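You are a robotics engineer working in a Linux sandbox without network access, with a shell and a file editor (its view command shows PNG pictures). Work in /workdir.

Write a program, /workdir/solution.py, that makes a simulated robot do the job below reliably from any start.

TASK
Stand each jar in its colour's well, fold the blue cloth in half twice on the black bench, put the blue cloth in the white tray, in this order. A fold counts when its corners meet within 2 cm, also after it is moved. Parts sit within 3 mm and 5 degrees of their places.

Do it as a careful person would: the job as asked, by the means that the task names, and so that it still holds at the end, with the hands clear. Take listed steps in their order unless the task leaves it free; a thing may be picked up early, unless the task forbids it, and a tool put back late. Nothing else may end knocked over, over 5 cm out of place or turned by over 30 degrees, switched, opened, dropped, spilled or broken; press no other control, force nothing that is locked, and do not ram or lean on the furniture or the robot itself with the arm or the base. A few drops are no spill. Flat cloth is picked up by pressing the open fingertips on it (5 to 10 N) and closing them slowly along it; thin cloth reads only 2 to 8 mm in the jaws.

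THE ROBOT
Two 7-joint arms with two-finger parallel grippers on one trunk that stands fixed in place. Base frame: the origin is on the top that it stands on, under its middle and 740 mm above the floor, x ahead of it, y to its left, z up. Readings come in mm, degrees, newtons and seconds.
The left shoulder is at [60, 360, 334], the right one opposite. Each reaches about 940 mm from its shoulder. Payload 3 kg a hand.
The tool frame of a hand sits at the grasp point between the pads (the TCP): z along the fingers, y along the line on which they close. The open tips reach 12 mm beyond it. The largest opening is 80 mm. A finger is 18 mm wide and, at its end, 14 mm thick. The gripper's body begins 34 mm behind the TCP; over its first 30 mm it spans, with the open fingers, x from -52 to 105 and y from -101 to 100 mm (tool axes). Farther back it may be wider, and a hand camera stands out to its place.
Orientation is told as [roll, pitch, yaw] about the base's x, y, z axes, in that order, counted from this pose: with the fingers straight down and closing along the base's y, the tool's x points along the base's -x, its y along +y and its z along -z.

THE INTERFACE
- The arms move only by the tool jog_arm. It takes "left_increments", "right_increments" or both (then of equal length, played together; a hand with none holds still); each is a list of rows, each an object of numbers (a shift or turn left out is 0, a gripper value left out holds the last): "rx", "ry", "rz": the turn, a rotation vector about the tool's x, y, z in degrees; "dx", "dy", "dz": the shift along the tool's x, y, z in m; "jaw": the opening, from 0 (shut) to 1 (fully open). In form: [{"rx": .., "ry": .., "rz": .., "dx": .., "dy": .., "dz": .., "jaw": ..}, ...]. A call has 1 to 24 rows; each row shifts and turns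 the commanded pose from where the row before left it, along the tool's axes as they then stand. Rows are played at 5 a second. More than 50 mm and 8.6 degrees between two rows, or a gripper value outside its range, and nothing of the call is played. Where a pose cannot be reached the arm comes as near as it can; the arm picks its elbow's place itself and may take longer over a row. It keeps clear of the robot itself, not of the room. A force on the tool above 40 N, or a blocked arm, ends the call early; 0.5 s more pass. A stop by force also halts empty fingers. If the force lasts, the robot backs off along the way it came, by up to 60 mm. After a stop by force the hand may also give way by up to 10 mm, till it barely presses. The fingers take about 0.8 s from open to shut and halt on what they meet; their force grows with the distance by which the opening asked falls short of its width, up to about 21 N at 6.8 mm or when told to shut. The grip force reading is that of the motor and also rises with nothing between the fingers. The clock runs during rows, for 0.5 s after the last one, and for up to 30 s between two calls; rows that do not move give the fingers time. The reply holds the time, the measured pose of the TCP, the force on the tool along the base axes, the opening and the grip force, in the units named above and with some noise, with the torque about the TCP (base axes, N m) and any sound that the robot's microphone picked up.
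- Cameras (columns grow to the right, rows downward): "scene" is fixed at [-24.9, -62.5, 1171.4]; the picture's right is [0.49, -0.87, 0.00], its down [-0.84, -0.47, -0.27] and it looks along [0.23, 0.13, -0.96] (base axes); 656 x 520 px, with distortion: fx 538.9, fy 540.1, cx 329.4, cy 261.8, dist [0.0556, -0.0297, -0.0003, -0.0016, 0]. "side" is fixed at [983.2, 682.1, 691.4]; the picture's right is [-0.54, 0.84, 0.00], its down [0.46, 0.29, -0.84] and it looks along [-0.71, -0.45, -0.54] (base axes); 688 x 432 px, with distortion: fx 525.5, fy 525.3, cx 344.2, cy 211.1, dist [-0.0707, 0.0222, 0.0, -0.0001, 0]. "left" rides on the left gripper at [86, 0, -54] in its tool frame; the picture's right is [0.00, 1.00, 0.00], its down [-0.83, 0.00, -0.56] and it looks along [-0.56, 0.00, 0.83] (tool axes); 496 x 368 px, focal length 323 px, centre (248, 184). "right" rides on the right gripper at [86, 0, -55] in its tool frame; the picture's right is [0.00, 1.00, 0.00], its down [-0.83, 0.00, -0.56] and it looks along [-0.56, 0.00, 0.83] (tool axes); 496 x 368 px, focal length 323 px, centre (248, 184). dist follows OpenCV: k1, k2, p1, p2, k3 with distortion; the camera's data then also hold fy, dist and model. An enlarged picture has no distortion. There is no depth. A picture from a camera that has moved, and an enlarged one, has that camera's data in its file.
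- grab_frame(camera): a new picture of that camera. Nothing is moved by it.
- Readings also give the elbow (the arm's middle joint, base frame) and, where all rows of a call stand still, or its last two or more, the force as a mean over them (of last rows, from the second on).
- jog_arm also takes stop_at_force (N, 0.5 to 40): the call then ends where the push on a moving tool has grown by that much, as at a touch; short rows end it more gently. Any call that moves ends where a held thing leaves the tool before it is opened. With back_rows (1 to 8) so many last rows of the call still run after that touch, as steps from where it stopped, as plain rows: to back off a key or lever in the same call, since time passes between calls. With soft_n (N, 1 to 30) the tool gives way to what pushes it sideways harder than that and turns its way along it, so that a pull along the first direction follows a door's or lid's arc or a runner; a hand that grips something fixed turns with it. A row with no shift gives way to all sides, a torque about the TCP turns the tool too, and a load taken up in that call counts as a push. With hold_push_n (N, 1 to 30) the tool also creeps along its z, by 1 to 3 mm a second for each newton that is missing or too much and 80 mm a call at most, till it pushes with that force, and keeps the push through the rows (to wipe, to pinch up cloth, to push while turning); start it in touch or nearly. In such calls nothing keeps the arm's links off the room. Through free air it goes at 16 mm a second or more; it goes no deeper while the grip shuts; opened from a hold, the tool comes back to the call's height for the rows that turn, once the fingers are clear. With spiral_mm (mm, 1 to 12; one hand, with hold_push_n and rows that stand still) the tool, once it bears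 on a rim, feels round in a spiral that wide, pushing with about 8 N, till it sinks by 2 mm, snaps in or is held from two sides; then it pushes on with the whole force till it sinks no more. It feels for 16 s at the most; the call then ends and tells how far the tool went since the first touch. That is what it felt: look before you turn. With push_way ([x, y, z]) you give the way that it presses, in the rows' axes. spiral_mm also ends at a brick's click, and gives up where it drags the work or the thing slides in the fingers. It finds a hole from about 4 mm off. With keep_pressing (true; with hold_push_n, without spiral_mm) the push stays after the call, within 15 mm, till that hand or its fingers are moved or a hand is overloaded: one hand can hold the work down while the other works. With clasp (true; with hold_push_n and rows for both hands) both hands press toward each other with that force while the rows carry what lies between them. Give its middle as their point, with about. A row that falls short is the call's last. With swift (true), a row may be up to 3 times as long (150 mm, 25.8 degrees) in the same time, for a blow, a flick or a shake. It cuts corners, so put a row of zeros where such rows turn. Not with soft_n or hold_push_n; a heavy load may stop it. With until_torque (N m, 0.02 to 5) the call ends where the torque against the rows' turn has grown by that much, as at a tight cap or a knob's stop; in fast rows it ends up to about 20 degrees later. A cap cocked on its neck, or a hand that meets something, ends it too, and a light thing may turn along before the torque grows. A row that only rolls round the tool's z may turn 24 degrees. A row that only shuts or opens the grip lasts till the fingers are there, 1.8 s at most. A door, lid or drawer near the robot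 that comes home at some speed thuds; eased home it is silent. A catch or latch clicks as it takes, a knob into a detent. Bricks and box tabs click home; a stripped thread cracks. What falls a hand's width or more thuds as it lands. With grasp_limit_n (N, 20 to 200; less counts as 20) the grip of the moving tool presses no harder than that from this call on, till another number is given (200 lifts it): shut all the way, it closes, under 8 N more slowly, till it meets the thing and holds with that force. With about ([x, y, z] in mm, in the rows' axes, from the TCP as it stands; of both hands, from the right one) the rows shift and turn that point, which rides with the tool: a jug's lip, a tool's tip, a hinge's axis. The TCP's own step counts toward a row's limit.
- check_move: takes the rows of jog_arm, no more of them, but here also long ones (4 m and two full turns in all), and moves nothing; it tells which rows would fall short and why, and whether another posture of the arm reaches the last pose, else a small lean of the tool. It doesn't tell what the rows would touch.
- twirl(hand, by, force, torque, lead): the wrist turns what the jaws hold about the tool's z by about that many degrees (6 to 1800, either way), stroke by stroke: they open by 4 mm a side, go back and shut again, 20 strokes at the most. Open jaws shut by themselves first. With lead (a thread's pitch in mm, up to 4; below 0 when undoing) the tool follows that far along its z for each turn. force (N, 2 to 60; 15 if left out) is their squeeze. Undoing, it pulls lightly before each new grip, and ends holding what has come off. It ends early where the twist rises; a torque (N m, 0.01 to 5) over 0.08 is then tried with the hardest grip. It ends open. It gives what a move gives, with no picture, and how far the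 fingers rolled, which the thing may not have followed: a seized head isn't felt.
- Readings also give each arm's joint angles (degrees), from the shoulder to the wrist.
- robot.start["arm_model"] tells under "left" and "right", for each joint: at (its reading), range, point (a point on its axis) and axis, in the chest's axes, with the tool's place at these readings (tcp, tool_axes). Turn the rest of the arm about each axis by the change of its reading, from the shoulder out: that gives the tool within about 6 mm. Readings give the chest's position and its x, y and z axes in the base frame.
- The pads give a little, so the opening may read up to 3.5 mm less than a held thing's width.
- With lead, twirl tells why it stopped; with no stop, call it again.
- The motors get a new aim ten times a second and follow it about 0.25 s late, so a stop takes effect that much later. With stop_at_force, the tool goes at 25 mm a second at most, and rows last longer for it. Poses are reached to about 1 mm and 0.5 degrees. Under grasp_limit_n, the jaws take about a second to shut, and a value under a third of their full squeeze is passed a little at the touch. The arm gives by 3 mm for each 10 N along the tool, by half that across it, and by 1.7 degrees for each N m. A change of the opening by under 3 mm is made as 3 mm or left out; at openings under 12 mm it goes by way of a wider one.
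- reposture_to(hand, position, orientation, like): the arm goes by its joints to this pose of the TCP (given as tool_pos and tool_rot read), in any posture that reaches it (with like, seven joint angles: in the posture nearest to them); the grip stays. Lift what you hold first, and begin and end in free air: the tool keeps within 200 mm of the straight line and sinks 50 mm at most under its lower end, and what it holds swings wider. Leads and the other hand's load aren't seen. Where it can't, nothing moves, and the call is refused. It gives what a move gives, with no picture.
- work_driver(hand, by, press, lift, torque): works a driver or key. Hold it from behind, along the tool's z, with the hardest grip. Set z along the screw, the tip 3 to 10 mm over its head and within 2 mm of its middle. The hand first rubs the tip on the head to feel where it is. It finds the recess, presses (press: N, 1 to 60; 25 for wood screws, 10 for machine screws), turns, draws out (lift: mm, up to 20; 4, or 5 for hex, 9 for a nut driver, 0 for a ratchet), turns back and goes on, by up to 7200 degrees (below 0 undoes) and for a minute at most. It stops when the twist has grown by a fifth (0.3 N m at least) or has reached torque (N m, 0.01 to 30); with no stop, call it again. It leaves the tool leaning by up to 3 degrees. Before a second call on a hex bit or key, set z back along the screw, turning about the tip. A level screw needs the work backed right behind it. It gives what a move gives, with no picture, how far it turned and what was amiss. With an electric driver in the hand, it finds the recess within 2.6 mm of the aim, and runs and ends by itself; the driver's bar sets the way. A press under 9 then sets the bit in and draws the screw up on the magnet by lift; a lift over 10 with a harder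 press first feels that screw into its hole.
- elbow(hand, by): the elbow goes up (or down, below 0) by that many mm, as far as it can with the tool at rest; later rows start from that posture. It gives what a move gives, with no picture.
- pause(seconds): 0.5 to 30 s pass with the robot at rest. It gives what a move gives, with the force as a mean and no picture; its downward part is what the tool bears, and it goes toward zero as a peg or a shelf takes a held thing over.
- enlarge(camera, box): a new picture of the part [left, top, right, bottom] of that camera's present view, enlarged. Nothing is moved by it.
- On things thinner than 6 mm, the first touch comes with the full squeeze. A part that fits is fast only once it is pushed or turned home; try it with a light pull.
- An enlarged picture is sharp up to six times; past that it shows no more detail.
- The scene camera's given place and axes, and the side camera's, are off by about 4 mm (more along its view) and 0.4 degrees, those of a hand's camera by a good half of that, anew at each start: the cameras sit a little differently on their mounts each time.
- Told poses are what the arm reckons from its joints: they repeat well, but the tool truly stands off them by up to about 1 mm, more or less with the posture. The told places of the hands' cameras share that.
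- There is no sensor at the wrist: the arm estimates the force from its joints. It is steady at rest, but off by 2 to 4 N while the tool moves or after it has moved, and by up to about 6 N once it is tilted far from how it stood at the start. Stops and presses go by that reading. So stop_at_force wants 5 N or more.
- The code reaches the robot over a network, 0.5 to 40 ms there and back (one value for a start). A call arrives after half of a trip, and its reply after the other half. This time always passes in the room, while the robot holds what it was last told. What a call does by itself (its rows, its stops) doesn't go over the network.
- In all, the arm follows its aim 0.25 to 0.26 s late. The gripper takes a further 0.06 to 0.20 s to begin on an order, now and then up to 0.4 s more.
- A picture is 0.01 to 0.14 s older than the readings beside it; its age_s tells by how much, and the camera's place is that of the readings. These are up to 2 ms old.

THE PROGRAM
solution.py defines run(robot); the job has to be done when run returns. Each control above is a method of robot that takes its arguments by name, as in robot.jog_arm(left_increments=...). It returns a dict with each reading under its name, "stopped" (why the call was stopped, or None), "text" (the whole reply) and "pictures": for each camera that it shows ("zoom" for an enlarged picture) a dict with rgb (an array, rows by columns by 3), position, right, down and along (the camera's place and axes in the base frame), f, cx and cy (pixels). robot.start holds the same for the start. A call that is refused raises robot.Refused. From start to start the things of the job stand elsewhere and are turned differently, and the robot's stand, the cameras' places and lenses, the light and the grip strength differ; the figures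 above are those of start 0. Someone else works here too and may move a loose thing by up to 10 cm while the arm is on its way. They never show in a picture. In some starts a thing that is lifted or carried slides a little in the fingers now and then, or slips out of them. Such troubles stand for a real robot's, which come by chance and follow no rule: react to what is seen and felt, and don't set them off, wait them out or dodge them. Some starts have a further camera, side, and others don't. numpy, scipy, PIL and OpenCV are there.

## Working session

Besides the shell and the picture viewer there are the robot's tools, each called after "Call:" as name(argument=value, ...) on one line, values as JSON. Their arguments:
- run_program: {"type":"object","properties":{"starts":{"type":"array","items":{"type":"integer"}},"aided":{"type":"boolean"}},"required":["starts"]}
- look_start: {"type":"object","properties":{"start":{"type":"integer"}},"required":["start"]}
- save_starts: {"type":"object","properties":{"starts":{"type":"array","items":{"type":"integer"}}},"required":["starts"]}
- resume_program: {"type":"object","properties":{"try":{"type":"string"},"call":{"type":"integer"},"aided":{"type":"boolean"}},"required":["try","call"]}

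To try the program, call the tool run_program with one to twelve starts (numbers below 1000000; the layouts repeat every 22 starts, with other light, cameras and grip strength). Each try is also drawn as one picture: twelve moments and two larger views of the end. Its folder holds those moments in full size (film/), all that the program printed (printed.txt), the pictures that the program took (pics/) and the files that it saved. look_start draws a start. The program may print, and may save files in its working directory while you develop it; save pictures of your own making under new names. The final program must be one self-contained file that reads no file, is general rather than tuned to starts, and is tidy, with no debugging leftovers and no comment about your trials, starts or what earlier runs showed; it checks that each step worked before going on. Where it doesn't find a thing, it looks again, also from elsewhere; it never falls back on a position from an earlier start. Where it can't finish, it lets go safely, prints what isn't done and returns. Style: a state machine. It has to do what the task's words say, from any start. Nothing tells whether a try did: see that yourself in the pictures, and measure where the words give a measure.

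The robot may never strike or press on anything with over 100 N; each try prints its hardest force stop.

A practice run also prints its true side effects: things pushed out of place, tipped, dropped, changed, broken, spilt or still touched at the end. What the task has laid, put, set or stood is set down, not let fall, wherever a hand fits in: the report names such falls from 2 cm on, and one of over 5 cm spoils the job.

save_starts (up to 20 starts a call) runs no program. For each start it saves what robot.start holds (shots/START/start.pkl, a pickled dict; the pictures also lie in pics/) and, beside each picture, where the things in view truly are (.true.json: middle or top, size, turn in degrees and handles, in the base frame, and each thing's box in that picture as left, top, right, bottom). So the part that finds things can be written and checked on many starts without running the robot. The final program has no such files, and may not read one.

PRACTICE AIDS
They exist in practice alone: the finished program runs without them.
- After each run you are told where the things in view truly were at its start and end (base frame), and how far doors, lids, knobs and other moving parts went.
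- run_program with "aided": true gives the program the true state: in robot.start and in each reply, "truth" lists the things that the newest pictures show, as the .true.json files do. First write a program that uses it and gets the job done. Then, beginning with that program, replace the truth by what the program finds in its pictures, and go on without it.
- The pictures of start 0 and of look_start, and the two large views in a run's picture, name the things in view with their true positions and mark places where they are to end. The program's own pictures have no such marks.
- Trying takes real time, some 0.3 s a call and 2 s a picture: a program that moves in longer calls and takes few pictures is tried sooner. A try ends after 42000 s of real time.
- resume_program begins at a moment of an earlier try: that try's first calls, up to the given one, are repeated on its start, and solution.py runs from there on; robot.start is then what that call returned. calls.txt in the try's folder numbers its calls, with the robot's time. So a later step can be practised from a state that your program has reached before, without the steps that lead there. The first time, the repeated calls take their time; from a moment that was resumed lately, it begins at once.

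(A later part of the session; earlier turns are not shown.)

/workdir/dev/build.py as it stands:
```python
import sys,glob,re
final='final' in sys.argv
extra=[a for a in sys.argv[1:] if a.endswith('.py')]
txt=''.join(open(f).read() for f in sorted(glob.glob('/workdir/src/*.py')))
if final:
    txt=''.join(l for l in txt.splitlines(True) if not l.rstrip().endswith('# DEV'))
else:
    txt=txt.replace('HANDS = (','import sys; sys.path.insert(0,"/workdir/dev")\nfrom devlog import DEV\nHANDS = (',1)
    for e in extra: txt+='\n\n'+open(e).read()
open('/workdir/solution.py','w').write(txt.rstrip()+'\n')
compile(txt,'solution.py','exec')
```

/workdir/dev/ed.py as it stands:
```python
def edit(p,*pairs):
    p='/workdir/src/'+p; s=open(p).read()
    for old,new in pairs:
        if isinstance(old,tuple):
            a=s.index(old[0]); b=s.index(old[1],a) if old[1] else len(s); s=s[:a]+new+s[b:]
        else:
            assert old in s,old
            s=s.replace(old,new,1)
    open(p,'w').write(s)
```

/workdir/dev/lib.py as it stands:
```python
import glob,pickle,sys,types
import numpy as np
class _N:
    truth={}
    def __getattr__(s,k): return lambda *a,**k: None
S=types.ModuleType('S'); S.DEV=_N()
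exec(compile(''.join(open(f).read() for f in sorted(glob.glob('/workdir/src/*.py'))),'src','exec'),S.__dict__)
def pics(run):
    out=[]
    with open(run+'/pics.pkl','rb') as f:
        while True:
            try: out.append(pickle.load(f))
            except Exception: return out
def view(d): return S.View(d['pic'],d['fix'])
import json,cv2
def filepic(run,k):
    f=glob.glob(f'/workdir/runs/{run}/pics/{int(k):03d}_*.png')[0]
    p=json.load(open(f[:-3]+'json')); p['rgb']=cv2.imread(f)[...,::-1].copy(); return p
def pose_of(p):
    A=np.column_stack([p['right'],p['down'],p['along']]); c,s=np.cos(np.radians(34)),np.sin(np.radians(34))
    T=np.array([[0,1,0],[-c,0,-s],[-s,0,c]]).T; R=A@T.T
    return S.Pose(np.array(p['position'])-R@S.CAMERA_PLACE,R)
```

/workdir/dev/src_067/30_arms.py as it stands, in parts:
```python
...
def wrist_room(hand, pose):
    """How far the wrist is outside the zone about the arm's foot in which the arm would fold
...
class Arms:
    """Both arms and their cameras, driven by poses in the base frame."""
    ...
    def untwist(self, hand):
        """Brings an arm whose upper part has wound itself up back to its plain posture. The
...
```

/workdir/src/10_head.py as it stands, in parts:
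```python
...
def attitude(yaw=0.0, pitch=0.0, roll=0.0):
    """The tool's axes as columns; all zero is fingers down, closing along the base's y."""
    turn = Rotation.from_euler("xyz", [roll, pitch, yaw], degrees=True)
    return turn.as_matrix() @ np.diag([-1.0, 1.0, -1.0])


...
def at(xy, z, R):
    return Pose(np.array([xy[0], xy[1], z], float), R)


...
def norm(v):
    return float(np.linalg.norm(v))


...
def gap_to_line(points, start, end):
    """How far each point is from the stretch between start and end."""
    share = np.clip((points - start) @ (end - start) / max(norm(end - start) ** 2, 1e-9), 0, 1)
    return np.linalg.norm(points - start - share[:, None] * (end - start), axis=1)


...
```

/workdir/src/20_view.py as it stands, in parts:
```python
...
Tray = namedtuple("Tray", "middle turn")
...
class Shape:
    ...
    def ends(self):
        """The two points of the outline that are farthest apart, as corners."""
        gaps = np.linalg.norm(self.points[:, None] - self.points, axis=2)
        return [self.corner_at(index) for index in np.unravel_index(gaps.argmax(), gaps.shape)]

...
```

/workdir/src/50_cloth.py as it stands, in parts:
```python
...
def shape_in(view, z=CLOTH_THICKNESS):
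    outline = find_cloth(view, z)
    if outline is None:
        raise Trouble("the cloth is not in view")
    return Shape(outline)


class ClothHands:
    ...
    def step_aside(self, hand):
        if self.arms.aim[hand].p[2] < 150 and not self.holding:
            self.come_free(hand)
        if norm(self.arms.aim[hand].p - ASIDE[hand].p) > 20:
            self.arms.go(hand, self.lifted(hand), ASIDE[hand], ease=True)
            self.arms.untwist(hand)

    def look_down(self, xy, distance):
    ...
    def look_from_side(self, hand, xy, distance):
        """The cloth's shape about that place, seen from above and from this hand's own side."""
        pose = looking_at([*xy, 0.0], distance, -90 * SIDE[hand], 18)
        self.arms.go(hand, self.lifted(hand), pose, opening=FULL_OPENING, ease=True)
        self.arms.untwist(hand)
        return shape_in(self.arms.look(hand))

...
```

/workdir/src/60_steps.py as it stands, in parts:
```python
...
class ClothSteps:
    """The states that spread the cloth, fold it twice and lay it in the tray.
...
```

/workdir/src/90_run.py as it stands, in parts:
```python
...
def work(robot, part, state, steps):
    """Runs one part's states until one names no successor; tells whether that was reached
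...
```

```bash
cd /workdir && sed -n 140,226p runs/071_start110/log.txt | sed 's/ R \[.*q/ Rq/' | cut -c1-200
```

```text
STATE inspect
  t108.4 (7s) L [430,150,377][0,34,0] F[-2,1,1] o80.0 q[6,-3,17,114,13,101,21] Rq[-14,-14,-1,130,0,64,-105] 
  pic 28 left
view 528.8898095921272 27 [[277, 159], [383, 348], [260, 393], [244, 165]]
inspect 217.06880662379157 False 35 False 27
STATE pick_up
  t113.9 (11s) L [259,187,104][-13,3,-120] F[0,0,2] o46.0 q[32,-11,10,172,4,33,-81] Rq[-14,-14,-1,130,0,64,-105] 
  pic 29 left
  t116.9 (8s) L [258,186,34][0,0,-117] F[0,0,2] o46.0 q[-49,-32,118,166,94,28,-139] Rq[-14,-14,-1,130,0,64,-105] 
  t118.8 (16s) L [258,186,15][0,0,-117] F[-2,1,5] o46.0 q[-53,-37,123,164,100,31,-143] Rq[-14,-14,-1,130,0,64,-105] stopped in row 5 (left hand): the force on the tool changed by as much as was asked;
  t119.5 (6s) L [258,186,15][0,0,-117] F[-2,3,10] o46.2 q[-53,-37,123,164,101,31,-143] Rq[-14,-14,-1,130,0,64,-105] 
  t128.9 (75s) L [258,185,15][0,0,-117] F[-1,2,11] o8.6 q[-53,-37,123,164,101,30,-143] Rq[-14,-14,-1,130,0,64,-105] 
  t129.8 (7s) L [258,185,39][0,0,-117] F[-1,0,0] o6.7 q[-47,-30,115,167,93,27,-138] Rq[-14,-14,-1,130,0,64,-105] 
pinched left [258.3 184.8  13.6] -117 8.6 6.7
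  t131.2 (9s) L [258,185,39][0,0,-117] F[-1,0,0] o4.6 q[-47,-30,115,167,93,27,-138] Rq[-14,-14,-1,130,0,64,-105] 
  t132.1 (9s) L [258,185,39][0,0,-117] F[-1,0,0] o3.4 q[-47,-30,115,167,93,27,-138] Rq[-14,-14,-1,130,0,64,-105] 
tightened left 3.4 31.3
  t137.5 (39s) L [379,428,432][-9,-2,-90] F[-2,1,2] o3.4 q[-51,-43,28,136,16,92,-121] Rq[-14,-14,-1,130,0,64,-105] 
  t138.6 (7s) L [378,428,501][-9,-2,-90] F[0,1,1] o3.4 q[-51,-41,26,125,14,101,-120] Rq[-14,-14,-1,130,0,64,-105] 
STATE draw_out
  t143.3 (25s) L [401,-234,443][0,0,-90] F[-1,2,2] o3.4 q[-77,-54,93,64,56,103,-53] Rq[-14,-14,-1,130,0,64,-105] 
WARN untwist refused it found no way there; nothing moved
  t145.4 (13s) L [402,-234,444][0,0,-90] F[-2,0,1] o3.4 q[-102,-27,154,67,12,88,-36] Rq[-14,-14,-1,130,0,64,-105]  left hand out of reach, approached as far as the arm can=row 1
  t150.2 (34s) L [402,274,57][0,0,-90] F[0,-1,2] o3.4 q[-117,-13,142,161,44,12,-107] Rq[-14,-14,-1,130,0,64,-105] 
STATE take_tail
  t153.9 (29s) L [402,274,57][0,0,-90] F[-1,0,1] o3.4 q[-117,-13,142,161,44,12,-107] Rq[6,-4,40,134,-12,62,-38] 
  pic 30 right
trails 319.32976009153344
  t155.9 (17s) L [402,274,57][0,0,-90] F[-1,0,1] o3.4 q[-117,-13,142,161,44,12,-107] Rq[8,19,40,139,-25,29,-33] 
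  pic 31 right
  t156.9 (8s) L [402,274,57][0,0,-90] F[-1,0,2] o3.4 q[-117,-13,142,161,44,12,-107] Rq[18,30,27,136,-38,21,-20] 
  t158.4 (13s) L [402,274,57][0,0,-90] F[-1,0,2] o3.4 q[-117,-13,142,161,44,12,-107] Rq[21,32,24,134,-41,20,-18] 
  t159.1 (9s) L [402,274,57][0,0,-90] F[-1,0,2] o3.4 q[-117,-13,142,161,44,12,-107] Rq[21,32,24,134,-41,20,-18] 
  t167.1 (81s) L [402,274,57][0,0,-90] F[-1,0,1] o3.4 q[-117,-13,142,161,44,12,-107] Rq[21,32,24,134,-41,20,-18] 
  t168.7 (15s) L [402,274,57][0,0,-90] F[-1,0,1] o3.4 q[-117,-13,142,161,44,12,-107] Rq[18,29,28,136,-37,22,-21] 
pinched right [365.3  20.6  12.3] 99 4.4 3.8
STATE lay_in
  t170.2 (10s) L [402,274,57][0,0,-90] F[-1,0,1] o3.4 q[-117,-13,142,161,44,12,-107] Rq[18,29,28,136,-37,22,-21] 
  t171.1 (8s) L [402,274,57][0,0,-90] F[-1,0,1] o3.4 q[-117,-13,142,161,44,12,-107] Rq[18,29,28,136,-37,22,-21] 
tightened right 3.1 30.7
  t174.3 (36s) L [452,132,318][0,0,-90] F[-1,1,1] o3.4 q[-99,23,132,137,-20,61,-45] Rq[-5,-17,34,136,11,58,-67] 
  t175.3 (10s) L [453,133,318][0,0,-90] F[-1,0,1] o3.4 q[-108,20,140,137,-15,59,-48] Rq[-5,-16,34,136,11,58,-67]  left hand out of reach, approached as far as the arm can=row 1
  t177.3 (21s) L [454,156,318][0,0,-90] F[-2,-3,2] o3.4 q[-110,22,140,139,-16,59,-49] Rq[-4,-19,32,138,12,58,-70] stopped in row 7 (right hand): the force on the tool changed by as much as was asked; 
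stretched 249.95525097553886 296.80107816515755
  t178.0 (9s) L [453,152,316][0,0,-90] F[-2,-1,1] o3.4 q[-109,22,140,139,-16,60,-50] Rq[-5,-18,33,137,11,59,-68] 
  pic 32 side
  t182.8 (61s) L [290,154,47][0,0,-90] F[-2,-2,2] o3.4 q[-83,-14,141,165,60,10,-92] Rq[16,10,18,166,-34,6,-21] 
  t184.1 (10s) L [291,154,47][0,0,-90] F[0,0,2] o3.4 q[-83,-14,141,165,60,10,-92] Rq[16,10,18,166,-34,6,-21] 
  t185.5 (11s) L [291,154,47][0,0,-90] F[-1,0,3] o3.4 q[-83,-14,141,165,60,10,-92] Rq[12,-18,40,169,26,27,-63] 
STATE take_neighbour
  t188.6 (19s) L [291,154,47][0,0,-90] F[-2,0,2] o3.4 q[-83,-14,141,165,60,10,-92] Rq[-5,-6,50,122,-9,74,-42] 
  pic 33 right
inspect 382.2610159684094 False 115 False 43
neighbour [428.8  13.7] 196.91115425369895
  t189.7 (8s) L [291,154,47][0,0,-90] F[-1,0,2] o43.5 q[-83,-14,141,165,60,10,-92] Rq[-5,-6,50,122,-9,74,-42] 
  t191.9 (4s) L [291,153,137][-2,2,-90] F[-1,1,1] o43.5 q[-8,-26,60,168,41,36,-76] Rq[-5,-6,50,122,-9,74,-42] 
WARN posture left -134 [-16.5, -39.8, 36.4, 145.5, 23.6, 69.9, -85.3] [399.8, 200.3, 351.9]
  t194.4 (4s) L [400,200,352][0,0,-90] F[-1,0,1] o80.0 q[-16,-40,36,146,24,70,-85] Rq[-5,-6,50,122,-9,74,-42] 
  pic 34 left
hangs? 219 0
  t196.7 (5s) L [518,481,360][0,0,-90] F[-1,0,1] o80.0 q[-35,-15,19,130,5,64,-109] Rq[-5,-6,50,122,-9,74,-42] 
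  t199.8 (5s) L [518,480,360][0,0,-90] F[-1,0,1] o80.0 q[-35,-15,19,130,5,64,-109] Rq[-1,23,45,135,-32,32,-60] 
  pic 35 right
  t200.7 (3s) L [518,480,360][0,0,-90] F[-2,0,2] o80.0 q[-35,-15,19,130,5,64,-109] Rq[8,33,34,132,-44,26,-52] 
  t202.3 (6s) L [518,480,360][0,0,-90] F[-2,0,1] o80.0 q[-35,-15,19,130,5,64,-109] Rq[10,36,31,131,-46,24,-50] 
  t203.0 (4s) L [518,480,360][0,0,-90] F[-2,0,1] o80.0 q[-35,-15,19,130,5,64,-109] Rq[10,36,31,131,-46,24,-50] 
  t207.9 (29s) L [518,480,360][0,0,-90] F[-2,0,1] o80.0 q[-35,-15,19,130,5,64,-109] Rq[10,36,31,131,-47,24,-50] 
  t209.0 (6s) L [518,480,360][0,0,-90] F[-2,0,1] o80.0 q[-35,-15,19,130,5,64,-109] Rq[7,32,34,133,-43,26,-53] 
pinched right [402.5   6.   12.3] 130 0.0 0.0
  t210.1 (2s) L [518,480,360][0,0,-90] F[-2,0,2] o80.0 q[-35,-15,19,130,5,64,-109] Rq[-1,23,45,136,-31,32,-61] 
  pic 36 right
  t211.2 (3s) L [518,480,360][0,0,-90] F[-2,0,1] o80.0 q[-35,-15,19,130,5,64,-109] Rq[-1,23,45,136,-32,32,-61] 
  pic 37 right
  t212.2 (3s) L [518,480,360][0,0,-90] F[-2,0,2] o80.0 q[-35,-15,19,130,5,64,-109] Rq[8,33,34,132,-43,26,-52] 
  t214.0 (7s) L [518,480,360][0,0,-90] F[-3,0,2] o80.0 q[-35,-15,19,130,5,64,-109] Rq[11,36,31,131,-46,24,-50] stopped in row 5 (right hand): the force on the tool changed by as much as was asked; the
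  t214.7 (4s) L [518,480,360][0,0,-90] F[-2,0,2] o80.0 q[-35,-15,19,130,5,64,-109] Rq[11,36,30,131,-46,24,-50] 
  t225.2 (73s) L [518,480,360][0,0,-90] F[-2,0,2] o80.0 q[-35,-15,19,130,5,64,-109] Rq[11,36,30,131,-47,24,-50] 
  t226.1 (8s) L [518,480,360][0,0,-90] F[-2,0,2] o80.0 q[-35,-15,19,130,5,64,-109] Rq[8,32,34,133,-43,26,-52] 
pinched right [399.    8.9  12.8] 130 3.4 3.1
STATE draw_out
  t227.6 (9s) L [518,480,360][0,0,-90] F[-2,0,2] o80.0 q[-35,-15,19,130,5,64,-109] Rq[9,32,34,133,-43,26,-52] 
  t228.5 (6s) L [518,480,360][0,0,-90] F[-2,0,2] o80.0 q[-35,-15,19,130,5,64,-109] Rq[9,32,33,133,-43,26,-52] 
tightened right 2.5 31.2
  t232.2 (27s) L [518,480,360][0,0,-90] F[-1,0,1] o80.0 q[-35,-15,19,130,5,64,-109] Rq[29,32,48,67,-23,90,-19] 
  t234.3 (17s) L [518,480,360][0,0,-90] F[-1,0,2] o80.0 q[-35,-15,19,130,5,64,-109] Rq[59,25,2,68,-1,87,-30] 
untwisted right [58.8, 25.2, 2.2, 67.6, -1.0, 87.1, -29.6] [60.25511870305778, 0, 0, 135, 0, 45, -29.744881296942218]
  t239.0 (37s) L [518,480,360][0,0,-90] F[-1,0,2] o80.0 q[-35,-15,19,130,5,64,-109] Rq[29,10,-11,163,15,8,-87] 
```

```bash
cd /workdir && python3 - <<'E'
import glob,re,collections
rows=[]
for f in sorted(glob.glob('runs/0[5-7]*/log.txt')):
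    L=open(f).read().splitlines()
    for i,l in enumerate(L):
        if l.startswith('STATE take_tail') and i+1<len(L):
            m=re.findall(r'([LR]) \[(-?\d+),(-?\d+),(-?\d+)\].*?o([\d.]+) q\[([^\]]+)\]',L[i+1])
            for h,x,y,z,o,q in m:
                if float(o)<30: rows.append((f[5:-8],h,[int(v) for v in q.split(',')]))
print(len(rows))
import numpy as np
for h in 'LR':
    q=np.array([r[2] for r in rows if r[1]==h]); print(h,len(q),np.percentile(q[:,2],[0,5,25,50,75,95,100]),np.percentile(q[:,1],[0,5,25,50,75,95,100]))
for r in rows:
    if abs(r[2][2])>60: print(r)
E
```

```text
135
L 75 [-23. -16. -13. -11.   3.  12. 143.] [-14.   8.   9.   9.  10.  10.  10.]
R 60 [-21.   -16.05 -13.   -11.    -3.   137.05 141.  ] [-15.   -14.05   9.     9.     9.25  10.    11.  ]
('052_start66', 'L', [-116, -14, 143, 160, 44, 12, -107])
('052_start70', 'R', [-108, -15, 136, 160, 48, 14, -109])
('052_start70', 'R', [-114, -14, 141, 160, 44, 13, -106])
('052_start72', 'R', [-110, -15, 138, 160, 48, 14, -109])
('052_start72', 'R', [-115, -13, 141, 160, 43, 12, -105])
('052_start72', 'R', [-110, -15, 137, 160, 47, 14, -108])
('071_start110', 'L', [-117, -13, 142, 161, 44, 12, -107])
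```

```bash
cd /workdir && python3 - <<'E'
import sys; sys.path.insert(0,'dev')
from ed import edit
edit('50_cloth.py',('''        self.arms.untwist(hand)
        return shape_in''','''        return shape_in'''))
E
cat > /tmp/t_pick.py <<'E'
import sys,glob,re; sys.path.insert(0,'/workdir/dev')
from lib import *
n=ch=0
for run in sorted(glob.glob('/workdir/runs/0[5-7]*')):
    try: L=open(run+'/log.txt').read().splitlines()
    except: continue
    wells=None; P=None
    for i,l in enumerate(L):
        if l.startswith('check {'):
            wells=[np.array([float(a),float(b)]) for a,b in re.findall(r'array\(\[ *(-?[\d.]+), +(-?[\d.]+) *\]\)',l)][:4]
        if l.startswith('STATE pick_up') and wells:
            k=[int(x.split()[1]) for x in L[:i] if x.startswith('  pic')][-1]
            P=P or pics(run)
            try: sh=S.shape_in(view(P[k]))
            except Exception as e: continue
            holder=[e(wells,key=lambda xy:xy[1]) for e in (min,max)]
            def eff(end,new):
                cr=min(S.wrist_room("left",S.at(end.xy+30*end.inward,S.TIP,S.attitude())),0)
                cw=min(S.gap_to_line(end.xy[None],*holder)[0]-130,0)*new
                return S.norm(end.xy-(400,0))-9*(cr+cw)
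            E=sh.ends(); a,b=(min(E,key=lambda e:eff(e,k)) for k in (0,1)); n+=1
            if a is not b: ch+=1; print(run[-14:],a.xy.round(),b.xy.round(),round(S.gap_to_line(a.xy[None],*holder)[0]))
print(n,ch)
E
python3 /tmp/t_pick.py
```

```text
Traceback (most recent call last):
  File "/tmp/t_pick.py", line 13, in <module>
    P=P or pics(run)
           ~~~~^^^^^
  File "/workdir/dev/lib.py", line 10, in pics
    with open(run+'/pics.pkl','rb') as f:
         ~~~~^^^^^^^^^^^^^^^^^^^^^^
FileNotFoundError: [Errno 2] No such file or directory: '/workdir/runs/052_start69/pics.pkl'
```

```bash
cd /workdir && sed -i 's/^    try: L=open(run+.\/log.txt.).read().splitlines()/    try: open(run+"\/pics.pkl"); L=open(run+"\/log.txt").read().splitlines()/' /tmp/t_pick.py && python3 /tmp/t_pick.py; df -h /workdir | tail -1
```

```text
s/071_start105 [ 243. -144.] [452. 209.] 46
s/071_start105 [ 243. -145.] [454. 208.] 47
s/071_start105 [ 244. -146.] [453. 208.] 47
s/071_start105 [ 244. -146.] [453. 209.] 48
s/071_start105 [ 245. -146.] [454. 208.] 48
s/071_start105 [ 245. -146.] [452. 209.] 48
s/071_start105 [ 243. -145.] [452. 209.] 47
s/071_start105 [ 245. -146.] [454. 208.] 48
s/071_start105 [ 243. -145.] [453. 208.] 47
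s/071_start105 [ 243. -145.] [452. 210.] 47
s/071_start105 [ 244. -146.] [454. 208.] 48
s/071_start105 [ 243. -145.] [453. 209.] 47
36 12
/dev/vda        252G  5.5G   76G   7% /
```

```bash
cd /workdir && python3 dev/build.py && python3 dev/mock.py && grep -n "STATE\|TROUBLE\|^inspect\|^view" runs/071_start105/log.txt | sed -n 18,60p | cut -c1-170; grep -n -i "stop" runs/071_start105/calls.txt | head; head -5 runs/071_start105/calls.txt; cat dev/x16.py; cat dev/x14.py
```

```text
87:STATE carry_jar
90:STATE seat_jar
96:STATE release_jar
101:STATE choose_jar
102:STATE approach_jar
104:STATE grasp_jar
111:STATE carry_jar
114:STATE seat_jar
120:STATE release_jar
125:STATE choose_jar
126:STATE check_jars
130:STATE look_for_tray
135:STATE inspect
138:view 529.1621301257803 20 [[323, 104], [435, 337], [525, 526], [283, 110]]
139:inspect 259.0713807253088 False 10 False 20
140:STATE pick_up
161:STATE draw_out
166:STATE take_tail
184:STATE draw_out
189:STATE take_tail
201:STATE lay_in
210:STATE take_neighbour
213:inspect 278.27805616395153 False 10 False 56
223:STATE lay_in
235:STATE take_neighbour
238:inspect 278.5539155957308 True 4 True 69
254:STATE draw_out
257:STATE take_tail
279:STATE lay_in
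288:STATE take_neighbour
291:inspect 289.820690990879 False 19 False 55
301:STATE lay_in
310:STATE take_neighbour
313:inspect 296.1662116415294 True 4 True 71
323:STATE lay_in
333:STATE take_neighbour
336:inspect 316.11762239728523 True 4 True 78
339:STATE inspect
347:view 528.9784333617253 79 [[483, -105], [440, 209], [225, 176], [236, -157]]
348:inspect 316.46140559169453 True 3 True 79
349:STATE take_front_edge
354:TROUBLE Trouble('a move ended early: stopped in row 5 (left hand): the force on the tool passed its limit at 40 N (the readings are from after the stop); the commande
355:STATE recover
1 1.8 s jog_arm
2 1.8 s grab_frame
3 1.8 s grab_frame
4 4.0 s jog_arm
5 4.0 s check_move
def run(robot):
    arms = Arms(robot); J = JarSteps(arms); J.put = set(JAR_COLOURS[1:]); J.seated = set(J.put); J.hand = "left"; J.colour = "green"
    J.wells = {c: np.array([196.0, -30.0 - 60 * k]) for k, c in enumerate(JAR_COLOURS)}
    arms.fix = {"right": np.zeros(6), "left": np.array([-1.887, 2.12, 0.425, -0.162, -0.162, -0.061])}
    print(work(robot, J, J.seat_jar, 24))
def run(robot):
    arms = Arms(robot); C = ClothSteps(arms); hands = C.hands; hands.holding = {"left"}
    p = arms.aim["left"]
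    hands.let_go("left")
    hands.step_aside("left")
    t = DEV.truth.get("blue cloth"); print("after", t and (t["top_z"], t["own_corners"]))
    C.view_cloth(470)
    t = DEV.truth.get("blue cloth"); print("seen", t and (t["top_z"], t["own_corners"]))
    end = min(C.shape.ends(), key=lambda e: norm(e.xy - (400, 100)))
    hands.pinch("left", pinch_at_corner, C.shape, end.xy)
    hands.carry({"left": hands.lifted("left", HANG_Z + 45)})
    print("held", cloth_hangs(arms.look("left"), arms.pose("left")))
    arms.shake("left"); print(arms.pose("left").p, arms.aim["left"].p, arms.opening("left"))
    arms.grip(80, "left")
    print("open", cloth_hangs(arms.look("left"), arms.pose("left")))
```

```bash
cd /workdir && sed -n 347,366p runs/071_start105/log.txt | cut -c1-260; grep "^check {" runs/071_start105/log.txt | cut -c1-250; grep "^fix\|^tray" runs/071_start105/log.txt; python3 - <<'E'
import sys; sys.path.insert(0,'dev')
from lib import *
P=pics('runs/071_start105'); print([ (p['cam'],p['fix'].round(3).tolist()) for p in P[30:36]])
E
```

```text
view 528.9784333617253 79 [[483, -105], [440, 209], [225, 176], [236, -157]]
inspect 316.46140559169453 True 3 True 79
STATE take_front_edge
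front {'left': array([442.8, 194.1]), 'right': array([480.9, -89.5])}
  t423.5 (12s) L [385,176,27][0,0,-82] F[-1,1,0] o29.7 q[20,18,5,158,-19,5,-39] R [420,-88,27][0,0,98] F[1,2,-1] o30.1 q[12,26,20,143,-33,16,-36] 
  t424.6 (8s) L [385,176,14][0,0,-82] F[-2,1,4] o29.7 q[22,21,3,157,-20,3,-38] R [421,-87,14][0,0,98] F[0,-1,13] o30.1 q[14,28,17,142,-35,14,-35] 
  t426.1 (16s) L [407,179,14][0,0,-84] F[-2,0,6] o29.7 q[19,22,4,154,-20,5,-41] R [434,-86,14][0,0,97] F[-1,1,2] o30.1 q[13,29,18,140,-34,15,-35] stopped in row 5 (left hand): the force on the tool passed its limit at 40 N (the readings are from after the stop
TROUBLE Trouble('a move ended early: stopped in row 5 (left hand): the force on the tool passed its limit at 40 N (the readings are from after the stop); the commanded pose is now the measured one')
STATE recover
  t427.0 (10s) L [407,179,14][0,0,-84] F[-2,1,3] o43.8 q[19,22,4,154,-20,5,-41] R [434,-86,14][0,0,97] F[-1,1,0] o43.8 q[13,29,18,140,-34,15,-35] 
  t428.1 (7s) L [406,179,140][0,0,-84] F[-2,-1,-2] o43.8 q[6,-4,22,158,4,26,-59] R [434,-86,140][0,0,97] F[0,2,0] o44.1 q[-2,7,37,145,-9,30,-54] 
  t428.9 (2s) L [406,178,139][0,0,-84] F[-2,-1,-2] o43.8 q[6,-4,22,158,4,26,-59] R [434,-86,140][0,0,97] F[1,2,0] o44.1 q[-2,7,37,144,-9,30,-54]  right hand out of reach, approached as far as the arm can=row 1
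STATE inspect
WARN posture right -120 [-0.8, -34.8, 23.2, 146.5, 14.3, 66.5, -77.3] [399.0, -200.4, 352.0]
  t431.6 (6s) L [406,178,139][0,0,-84] F[-2,-1,-1] o43.8 q[6,-4,22,158,4,26,-59] R [399,-200,352][0,0,90] F[1,-1,0] o80.1 q[-1,-35,23,146,14,66,-77] 
  pic 58 right
hangs? 2255 148
  t434.5 (7s) L [406,178,139][0,0,-84] F[-2,-1,-2] o43.8 q[6,-4,22,158,4,26,-59] R [519,-480,360][0,0,90] F[1,0,0] o80.1 q[-16,-14,1,130,0,64,-105] 
  t438.0 (8s) L [430,28,377][0,34,0] F[-1,0,0] o79.8 q[7,8,29,102,16,99,35] R [519,-480,360][0,0,90] F[1,0,0] o80.1 q[-16,-14,1,130,0,64,-105] 
  pic 59 left
check {'purple': array([ 196.4, -210.2]), 'red': array([ 196.3, -150.6]), 'green': array([196.4, -30.4]), 'yellow': array([196.1, -90.4])} {'purple', 'red', 'green', 'yellow'} {}
fix right [ 1.5  0.3 -2.5  0.1  0.3 -0.3] 4
fix left [ 0.2  0.2  3.2 -0.1  0.1  0.1] 4
tray Tray(middle=array([224., 580.]), turn=np.float64(26.0)) 0.7340179
[('left', [0.161, 0.225, 3.181, -0.092, 0.121, 0.126]), ('left', [0.161, 0.225, 3.181, -0.092, 0.121, 0.126]), ('right', [1.549, 0.331, -2.512, 0.089, 0.29, -0.264]), ('left', [0.161, 0.225, 3.181, -0.092, 0.121, 0.126]), ('right', [1.549, 0.331, -2.512, 0.089, 0.29, -0.264]), ('left', [0.161, 0.225, 3.181, -0.092, 0.121, 0.126])]
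```

```bash
cd /workdir && grep -n " 42[3-9]\.[0-9] s\| 43[0-9]\.[0-9] s" runs/071_start105/calls.txt; cat > dev/x17.py <<'E'
def run(robot):
    arms = Arms(robot)
    arms.fix = {"left": np.array([0.161, 0.225, 3.181, -0.092, 0.121, 0.126]), "right": np.array([1.549, 0.331, -2.512, 0.089, 0.29, -0.264])}
    C = ClothSteps(arms, [np.array([196.3, -30.4 - 60 * k]) for k in range(4)])
    C.edge = 529.0; C.tray = Tray(np.array([224., 580.]), 26.0); C.tries = 4; C.middle = np.array([360., 30.])
    print(work(robot, C, C.recover, 200))
E
python3 dev/build.py dev/x17.py
```

```text
261:261 423.5 s jog_arm
262:262 424.6 s jog_arm
263:263 426.1 s jog_arm
264:264 427.0 s jog_arm
265:265 428.1 s jog_arm
266:266 428.9 s elbow
267:267 431.6 s jog_arm
268:268 431.6 s grab_frame
269:269 434.5 s jog_arm
270:270 438.0 s jog_arm
271:271 438.0 s grab_frame
```

Call:
resume_program(try="071_start105", call=263)

```text
start 105: the program ran to its end; ended at 727 s after 169 calls; force stops 2, the hardest at 40 N; side effects: none; picture: runs/072_start105/film.png
truly, at the start (base frame, mm): rough paste jar middle [376.0, 93.0, 22.0], turned -125.0 degrees; coarse paste jar middle [195.0, 70.0, 22.0], turned -62.0 degrees; medium paste jar middle [426.0, -190.0, 22.0], turned 175.0 degrees; fine paste jar middle [379.0, 12.0, 22.0], turned 1.0 degrees; blue cloth middle [348.0, 245.0, 23.0], its own corners [[324.0, 113.0, 1.0], [315.0, 251.0, 1.0], [412.0, 333.0, 1.0], [346.0, 311.0, 60.0]], 20% lying open; black bench top [150.0, 200.0, 0.0], turned 90.0 degrees; tray top [224.0, 579.0, 4.0], turned 117.0 degrees; white tray middle [224.0, 579.0, 15.0], turned 117.0 degrees
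truly, at the end (base frame, mm): rough paste jar middle [196.0, -210.0, 28.0], turned -169.0 degrees; coarse paste jar middle [197.0, -150.0, 28.0], turned -77.0 degrees; medium paste jar middle [196.0, -90.0, 28.0], turned 161.0 degrees; fine paste jar middle [196.0, -30.0, 28.0], turned -19.0 degrees; blue cloth middle [216.0, 578.0, 8.0], its own corners [[122.0, 626.0, 6.0], [119.0, 623.0, 5.0], [122.0, 618.0, 13.0], [123.0, 623.0, 8.0]], 27% lying open; black bench top [150.0, 200.0, 0.0], turned 90.0 degrees; tray top [224.0, 579.0, 4.0], turned 117.0 degrees
True
```

```bash
cd /workdir && grep -v "^  t\|^  pic" runs/072_start105/log.txt | cut -c1-200 | head -90; cat runs/072_start105/printed.txt | cut -c1-200; grep "40 N" runs/072_start105/log.txt | cut -c1-260
```

```text
STATE recover
STATE inspect
hangs? 3451 111
view 529.0967511351619 81 [[499, -105], [456, 209], [240, 179], [242, -151]]
STATE pick_up
pinched left [431.4 188.4  12.6] -82 3.1 2.8
STATE draw_out
tightened left 2.1 29.0
untwisted left [59.4, 25.2, 1.2, 67.5, -0.6, 87.2, -29.0] [60.25511870305778, 0, 0, 135, 0, 45, -29.744881296942218]
STATE take_tail
trails 376.25575628408774
pinched right [400.9 -26.   12.3] 29 3.8 2.4
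STATE lay_in
stretched 294.16615665509846 336.7025096431567
STATE take_neighbour
inspect 287.1393452402833 False 13 False 62
neighbour [495.1  32.2] 247.27533323436907
pinched right [469.6  23.1  12.9] 155 2.8 2.8
STATE lay_in
tightened right 2.1 29.4
stretched 227.45092795833335 240.1000208246555
STATE take_neighbour
inspect 321.04443145746274 True 8 True 75
STATE inspect
hangs? 2080 80
view 529.3588331935397 76 [[490, -153], [464, 167], [227, 141], [251, -132]]
inspect 321.1065902391206 True 9 True 76
STATE take_front_edge
front {'left': array([466.9, 151.9]), 'right': array([ 489.6, -138.2])}
slid [1.6, 5.4]
side left 167.36473940575752 162.5472715683126
side right -153.6206649095269 -150.25729649956617
scooped [1.8, 1.8]
STATE fold
lower {'left': array([493.8, 186.3]), 'right': array([ 492.4, -124.6])}
lower {'left': array([494.8, 184.8]), 'right': array([ 492.8, -124.1])}
aimed {'left': array([494.8, 172.8]), 'right': array([ 492.8, -112. ])} {'left': np.float64(20.0), 'right': np.float64(20.0)}
STATE check_fold
hangs? 2272 0
view 529.3384441632138 53 [[495, -131], [495, 190], [336, 197], [335, -132]]
folded? [ 6.5 15. ] 97
STATE turn_strip
slid [7.1, 5.2]
hangs? 3407 87
untwisted left [45.2, 1.9, -17.8, 114.3, 15.0, 94.7, 24.5] [34.494701668380486, 0, 0, 135, 0, 45, 34.494701668380486]
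view 528.9517522365826 53 [[529, 22], [528, 183], [209, 187], [200, 26]]
folded? [ 7.8 15. ] 97
STATE take_front_edge
front {'left': array([528.4, 167.9]), 'right': array([528.7,  36.8])}
slid [0.2, -1.4]
side left 182.92534453919626 180.16959105357805
side right 21.80442241594278 23.040853207421392
scooped [2.4, 2.4]
STATE fold
WARN arms 161 [5.9 5.9]
lower {'left': array([485.3, 195.1]), 'right': array([496.3,  33.5])}
lower {'left': array([485.5, 196.3]), 'right': array([495.1,  33.9])}
aimed {'left': array([485.5, 179.6]), 'right': array([495.1,  50.5])} {'left': np.float64(19.340038648111886), 'right': np.float64(19.659961351888114)}
STATE check_fold
hangs? 2413 0
view 529.1865729349793 27 [[497, 35], [486, 199], [323, 188], [336, 21]]
folded? [ 7.7 10.9] 97
STATE look_for_tray
tray Tray(middle=array([224., 580.]), turn=np.float64(26.0)) 0.7380523
STATE look_again
view 529.3030535323371 27 [[497, 35], [486, 200], [323, 188], [337, 22]]
STATE take_front_edge
front {'left': array([486.5, 184.5])}
slid [-0.7, 0.4]
side left 199.51277856161525 191.63133011894178
scooped [4.2]
STATE lay_in_tray
STATE check_tray
tray Tray(middle=array([224., 580.]), turn=np.float64(26.0)) 0.7190048
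in tray -25.7917622807678
folded? [0.7 6.1] 97
STATE withdraw
True
```

View /workdir/runs/072_start105/film.png

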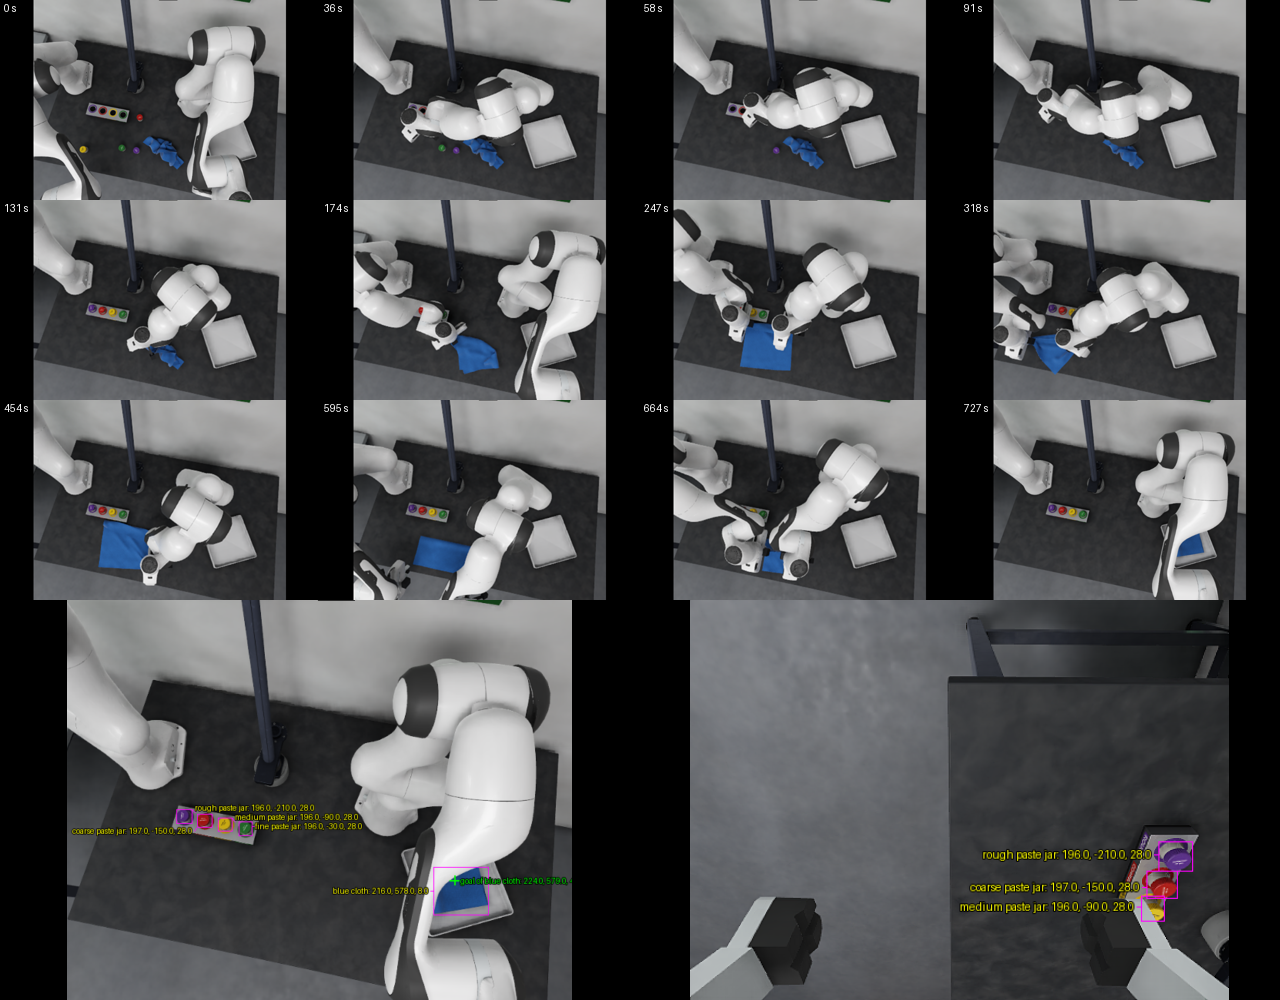

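```bash
cd /workdir && python3 dev/build.py final && grep -n "DEV\|open(\|pickle\|truth\|sys\.\|/workdir" solution.py; wc -l solution.py; python3 -m pyflakes solution.py 2>&1 | head; python3 - <<'E'
import ast,re
src=open('/workdir/solution.py').read(); t=ast.parse(src)
names=[n.name for n in ast.walk(t) if isinstance(n,(ast.FunctionDef,ast.ClassDef))]
for n in t.body:
    if isinstance(n,ast.Assign):
        names+=[x.id for x in ast.walk(n.targets[0]) if isinstance(x,ast.Name)]
print('unused:',[n for n in set(names) if len(re.findall(r'\b'+n+r'\b',src))<2])
print('longest line',max(map(len,src.splitlines())))
print([l for l in src.splitlines() if re.search(r'\b(trial|start \d|earlier run|debug)',l,re.I)])
E
cp -r src dev/src_073; cp solution.py dev/final_073.py; md5sum solution.py; sed -n '/def pick_up/,/return self.draw_out/p;/def gather/,/return self.has_cloth/p' solution.py
```

```text
1751 solution.py
python3.13: No module named pyflakes
unused: []
longest line 124
[]
e3214a6f629a66a32c0f5c284fa4a875  solution.py
    def gather(self, hand, pose):
        """Presses the open fingertips on the cloth, closes them slowly along it and lifts a
        little; tells whether the cloth is in them."""
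        arms = self.arms
        arms.go(hand, at(pose.p, HOLDER_TOP + TIP + 12, pose.R))
        if arms.feel(hand, pose, 14):
            if arms.pose(hand).p[2] > HOLDER_TOP + TIP - 6:
                raise Trouble("the fingers have met something beside the cloth")
            pose = at(pose.p, max(pose.p[2], arms.pose(hand).p[2] - 1.5), pose.R)
        for _ in range(4):
            arms.play({hand: [pose]}, step=4.0)
            if not arms.close_slowly(hand) or arms.opening(hand) < 12:
                break
        arms.play({hand: [shifted(pose, 26 * UP)]}, opening=0, step=13.0)
        return self.has_cloth(hand)
    def pick_up(self):
        """Takes the cloth by the end that is easiest to reach and clear of the jars; after a
        miss, by another end or corner. Where it lies against the tray it may be caught on the
        wall, and is lifted straight up from there."""
        def effort(end):
            cramped = min(wrist_room("left", at(end.xy + 30 * end.inward, TIP, attitude())), 0)
            crowded = min(gap_to_line(end.xy[None], *self.holder)[0] - 130, 0)
            misses = sum(norm(end.xy - xy) < 40 for xy in self.missed)
            return norm(end.xy - (LANE_X, 0)) - 9 * (cramped + crowded) + 150 * misses

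        hands = self.hands
        end = min(self.shape.ends() + (self.shape.corners(150) if self.missed else []), key=effort)
        self.missed.append(end.xy)
        self.keeper = "left" if end.xy[1] > -60 else "right"
        hands.step_aside(OTHER[self.keeper])
        hands.pinch(self.keeper, pinch_at_corner, self.shape, end.xy)
        gaps = outside_tray(self.tray, self.shape.points)
        if gaps.min() < 8 and self.keeper == "left":
            x, y = self.shape.points[gaps.argmin()]
            hands.carry({"left": hands.lifted("left", 170)},
                        *[{"left": hold("left", (max(x, 380), y + 25), z)} for z in (330, 490)], step=25.0)
        return self.draw_out
```

```bash
cd /workdir && grep -H "^pinched" runs/0[4-7]*/log.txt | python3 -c "
import sys,re,collections
z=[(float(re.findall(r'-?[\d.]+',l.split('[')[1].split(']')[0])[2]),l.split('/')[1]) for l in sys.stdin]
print(len(z),[(a,b) for a,b in sorted(z)[-14:]])"
```

```text
429 [(15.9, '052_start84'), (16.1, '071_start106'), (16.2, '052_start69'), (16.2, '052_start72'), (16.4, '043_start13'), (16.4, '043_start3'), (16.4, '052_start69'), (16.9, '063_start68'), (17.1, '043_start14'), (17.3, '043_start6'), (23.1, '071_start110'), (26.8, '071_start110'), (34.0, '071_start105'), (34.3, '071_start105')]
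```

```bash
cd /workdir && grep -n "^pinched\|^STATE\|TROUBLE" runs/071_start110/log.txt | sed -n '30,120p' | cut -c1-120 | grep -B6 -A6 " 2[36]\.[18]\]"; grep -n -B9 " 2[36]\.[18]\]" runs/071_start110/log.txt | grep -v "^.*view" | cut -c1-230 | tail -24
```

```text
218:pinched right [399.    8.9  12.8] 130 3.4 3.1
219:STATE draw_out
227:STATE take_tail
238:pinched left [418.9 -38.   12.3] -35 11.8 11.5
239:STATE lay_in
252:STATE take_neighbour
265:pinched left [493.  -56.9  26.8] -158 0.0 0.0
276:pinched left [487.1 -52.9  23.1] -158 0.0 0.0
284:TROUBLE Trouble('a move ended early: fell short')
285:STATE recover
289:STATE draw_out
295:STATE take_tail
306:pinched left [433.9 -13.7  12.3] -161 8.6 2.1
307:STATE lay_in
256-neighbour [517.5 -70.9] 234.74550313446835
257-  t278.6 (27s) L [495,-54,104][0,0,-158] F[-1,0,2] o46.0 q[-100,-35,143,114,32,41,-136] R [292,-135,48][0,0,90] F[1,-1,-1] o2.5 q[49,9,-2,168,11,4,-54] 
258-  pic 42 left
259-  t279.8 (11s) L [493,-56,33][0,0,-158] F[0,0,1] o46.0 q[-115,-40,160,113,25,32,-131] R [292,-135,48][0,0,90] F[1,-1,-1] o2.5 q[49,9,-2,168,11,4,-54] 
260-  t280.8 (8s) L [493,-56,28][0,0,-158] F[-1,1,2] o46.0 q[-115,-40,160,113,25,31,-131] R [292,-135,48][0,0,90] F[1,-1,-1] o2.5 q[49,9,-2,168,11,4,-54]  left hand out of reach, approached as far as the arm can=row 2 (row 2: the 
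261-SHORT 5 ['clock: 280.8', 'left hand out of reach, approached as far as the arm can: row 2 (row 2: the arm would meet the other arm; short by 4.0 mm and 0.0 degrees)', "left joints allow a turn about the tool's z of: [80.0, 0.0
262-  t281.9 (9s) L [493,-57,27][0,0,-158] F[-1,0,-1] o46.0 q[-118,-40,162,113,22,30,-128] R [292,-135,48][0,0,90] F[1,-1,-1] o2.5 q[49,9,-2,168,11,4,-54] 
263-  t285.0 (26s) L [493,-56,26][0,0,-158] F[-1,0,0] o0.0 q[-118,-40,162,113,22,30,-128] R [292,-135,48][0,0,90] F[1,-1,-1] o2.5 q[49,9,-2,168,11,4,-54] 
264-  t286.0 (9s) L [493,-56,52][0,0,-158] F[0,0,1] o0.0 q[-114,-37,158,114,24,33,-130] R [292,-135,48][0,0,90] F[1,-1,-1] o2.5 q[49,9,-2,168,11,4,-54] 
265:pinched left [493.  -56.9  26.8] -158 0.0 0.0
--
267-  pic 43 left
268-  t288.5 (9s) L [486,-53,105][0,0,-158] F[0,1,1] o55.6 q[-106,-31,150,117,24,38,-130] R [292,-135,48][0,0,90] F[1,-1,-1] o2.5 q[49,9,-2,168,11,4,-54] 
269-  pic 44 left
270-  t289.5 (8s) L [487,-53,34][0,0,-158] F[0,1,2] o55.6 q[-117,-38,162,115,22,30,-128] R [292,-135,48][0,0,90] F[1,-1,-1] o2.5 q[49,9,-2,168,11,4,-54] 
271-  t290.6 (8s) L [488,-52,25][0,0,-158] F[-1,0,3] o55.6 q[-118,-39,164,115,21,29,-128] R [292,-135,48][0,0,90] F[1,-1,-1] o2.5 q[49,9,-2,168,11,4,-54]  left hand out of reach, approached as far as the arm can=row 3 (row 3: the 
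272-SHORT 5 ['clock: 290.6', 'left hand out of reach, approached as far as the arm can: row 3 (row 3: the arm would meet the other arm; short by 5.0 mm and 0.0 degrees)', "left joints allow a turn about the tool's z of: [80.0, 0.0
273-  t291.4 (5s) L [488,-52,25][0,0,-158] F[-1,0,3] o55.6 q[-118,-39,164,115,21,29,-128] R [292,-135,48][0,0,90] F[0,-1,-1] o2.5 q[49,9,-2,168,11,4,-54] 
274-  t295.1 (33s) L [488,-52,24][0,0,-158] F[-1,0,3] o0.0 q[-118,-39,164,115,21,29,-128] R [292,-135,48][0,0,90] F[1,-1,-1] o2.5 q[49,9,-2,168,11,4,-54] 
275-  t296.0 (7s) L [487,-52,51][0,0,-158] F[-1,0,1] o0.0 q[-115,-36,159,116,23,32,-129] R [292,-135,48][0,0,90] F[1,-1,-1] o2.5 q[49,9,-2,168,11,4,-54] 
276:pinched left [487.1 -52.9  23.1] -158 0.0 0.0
```

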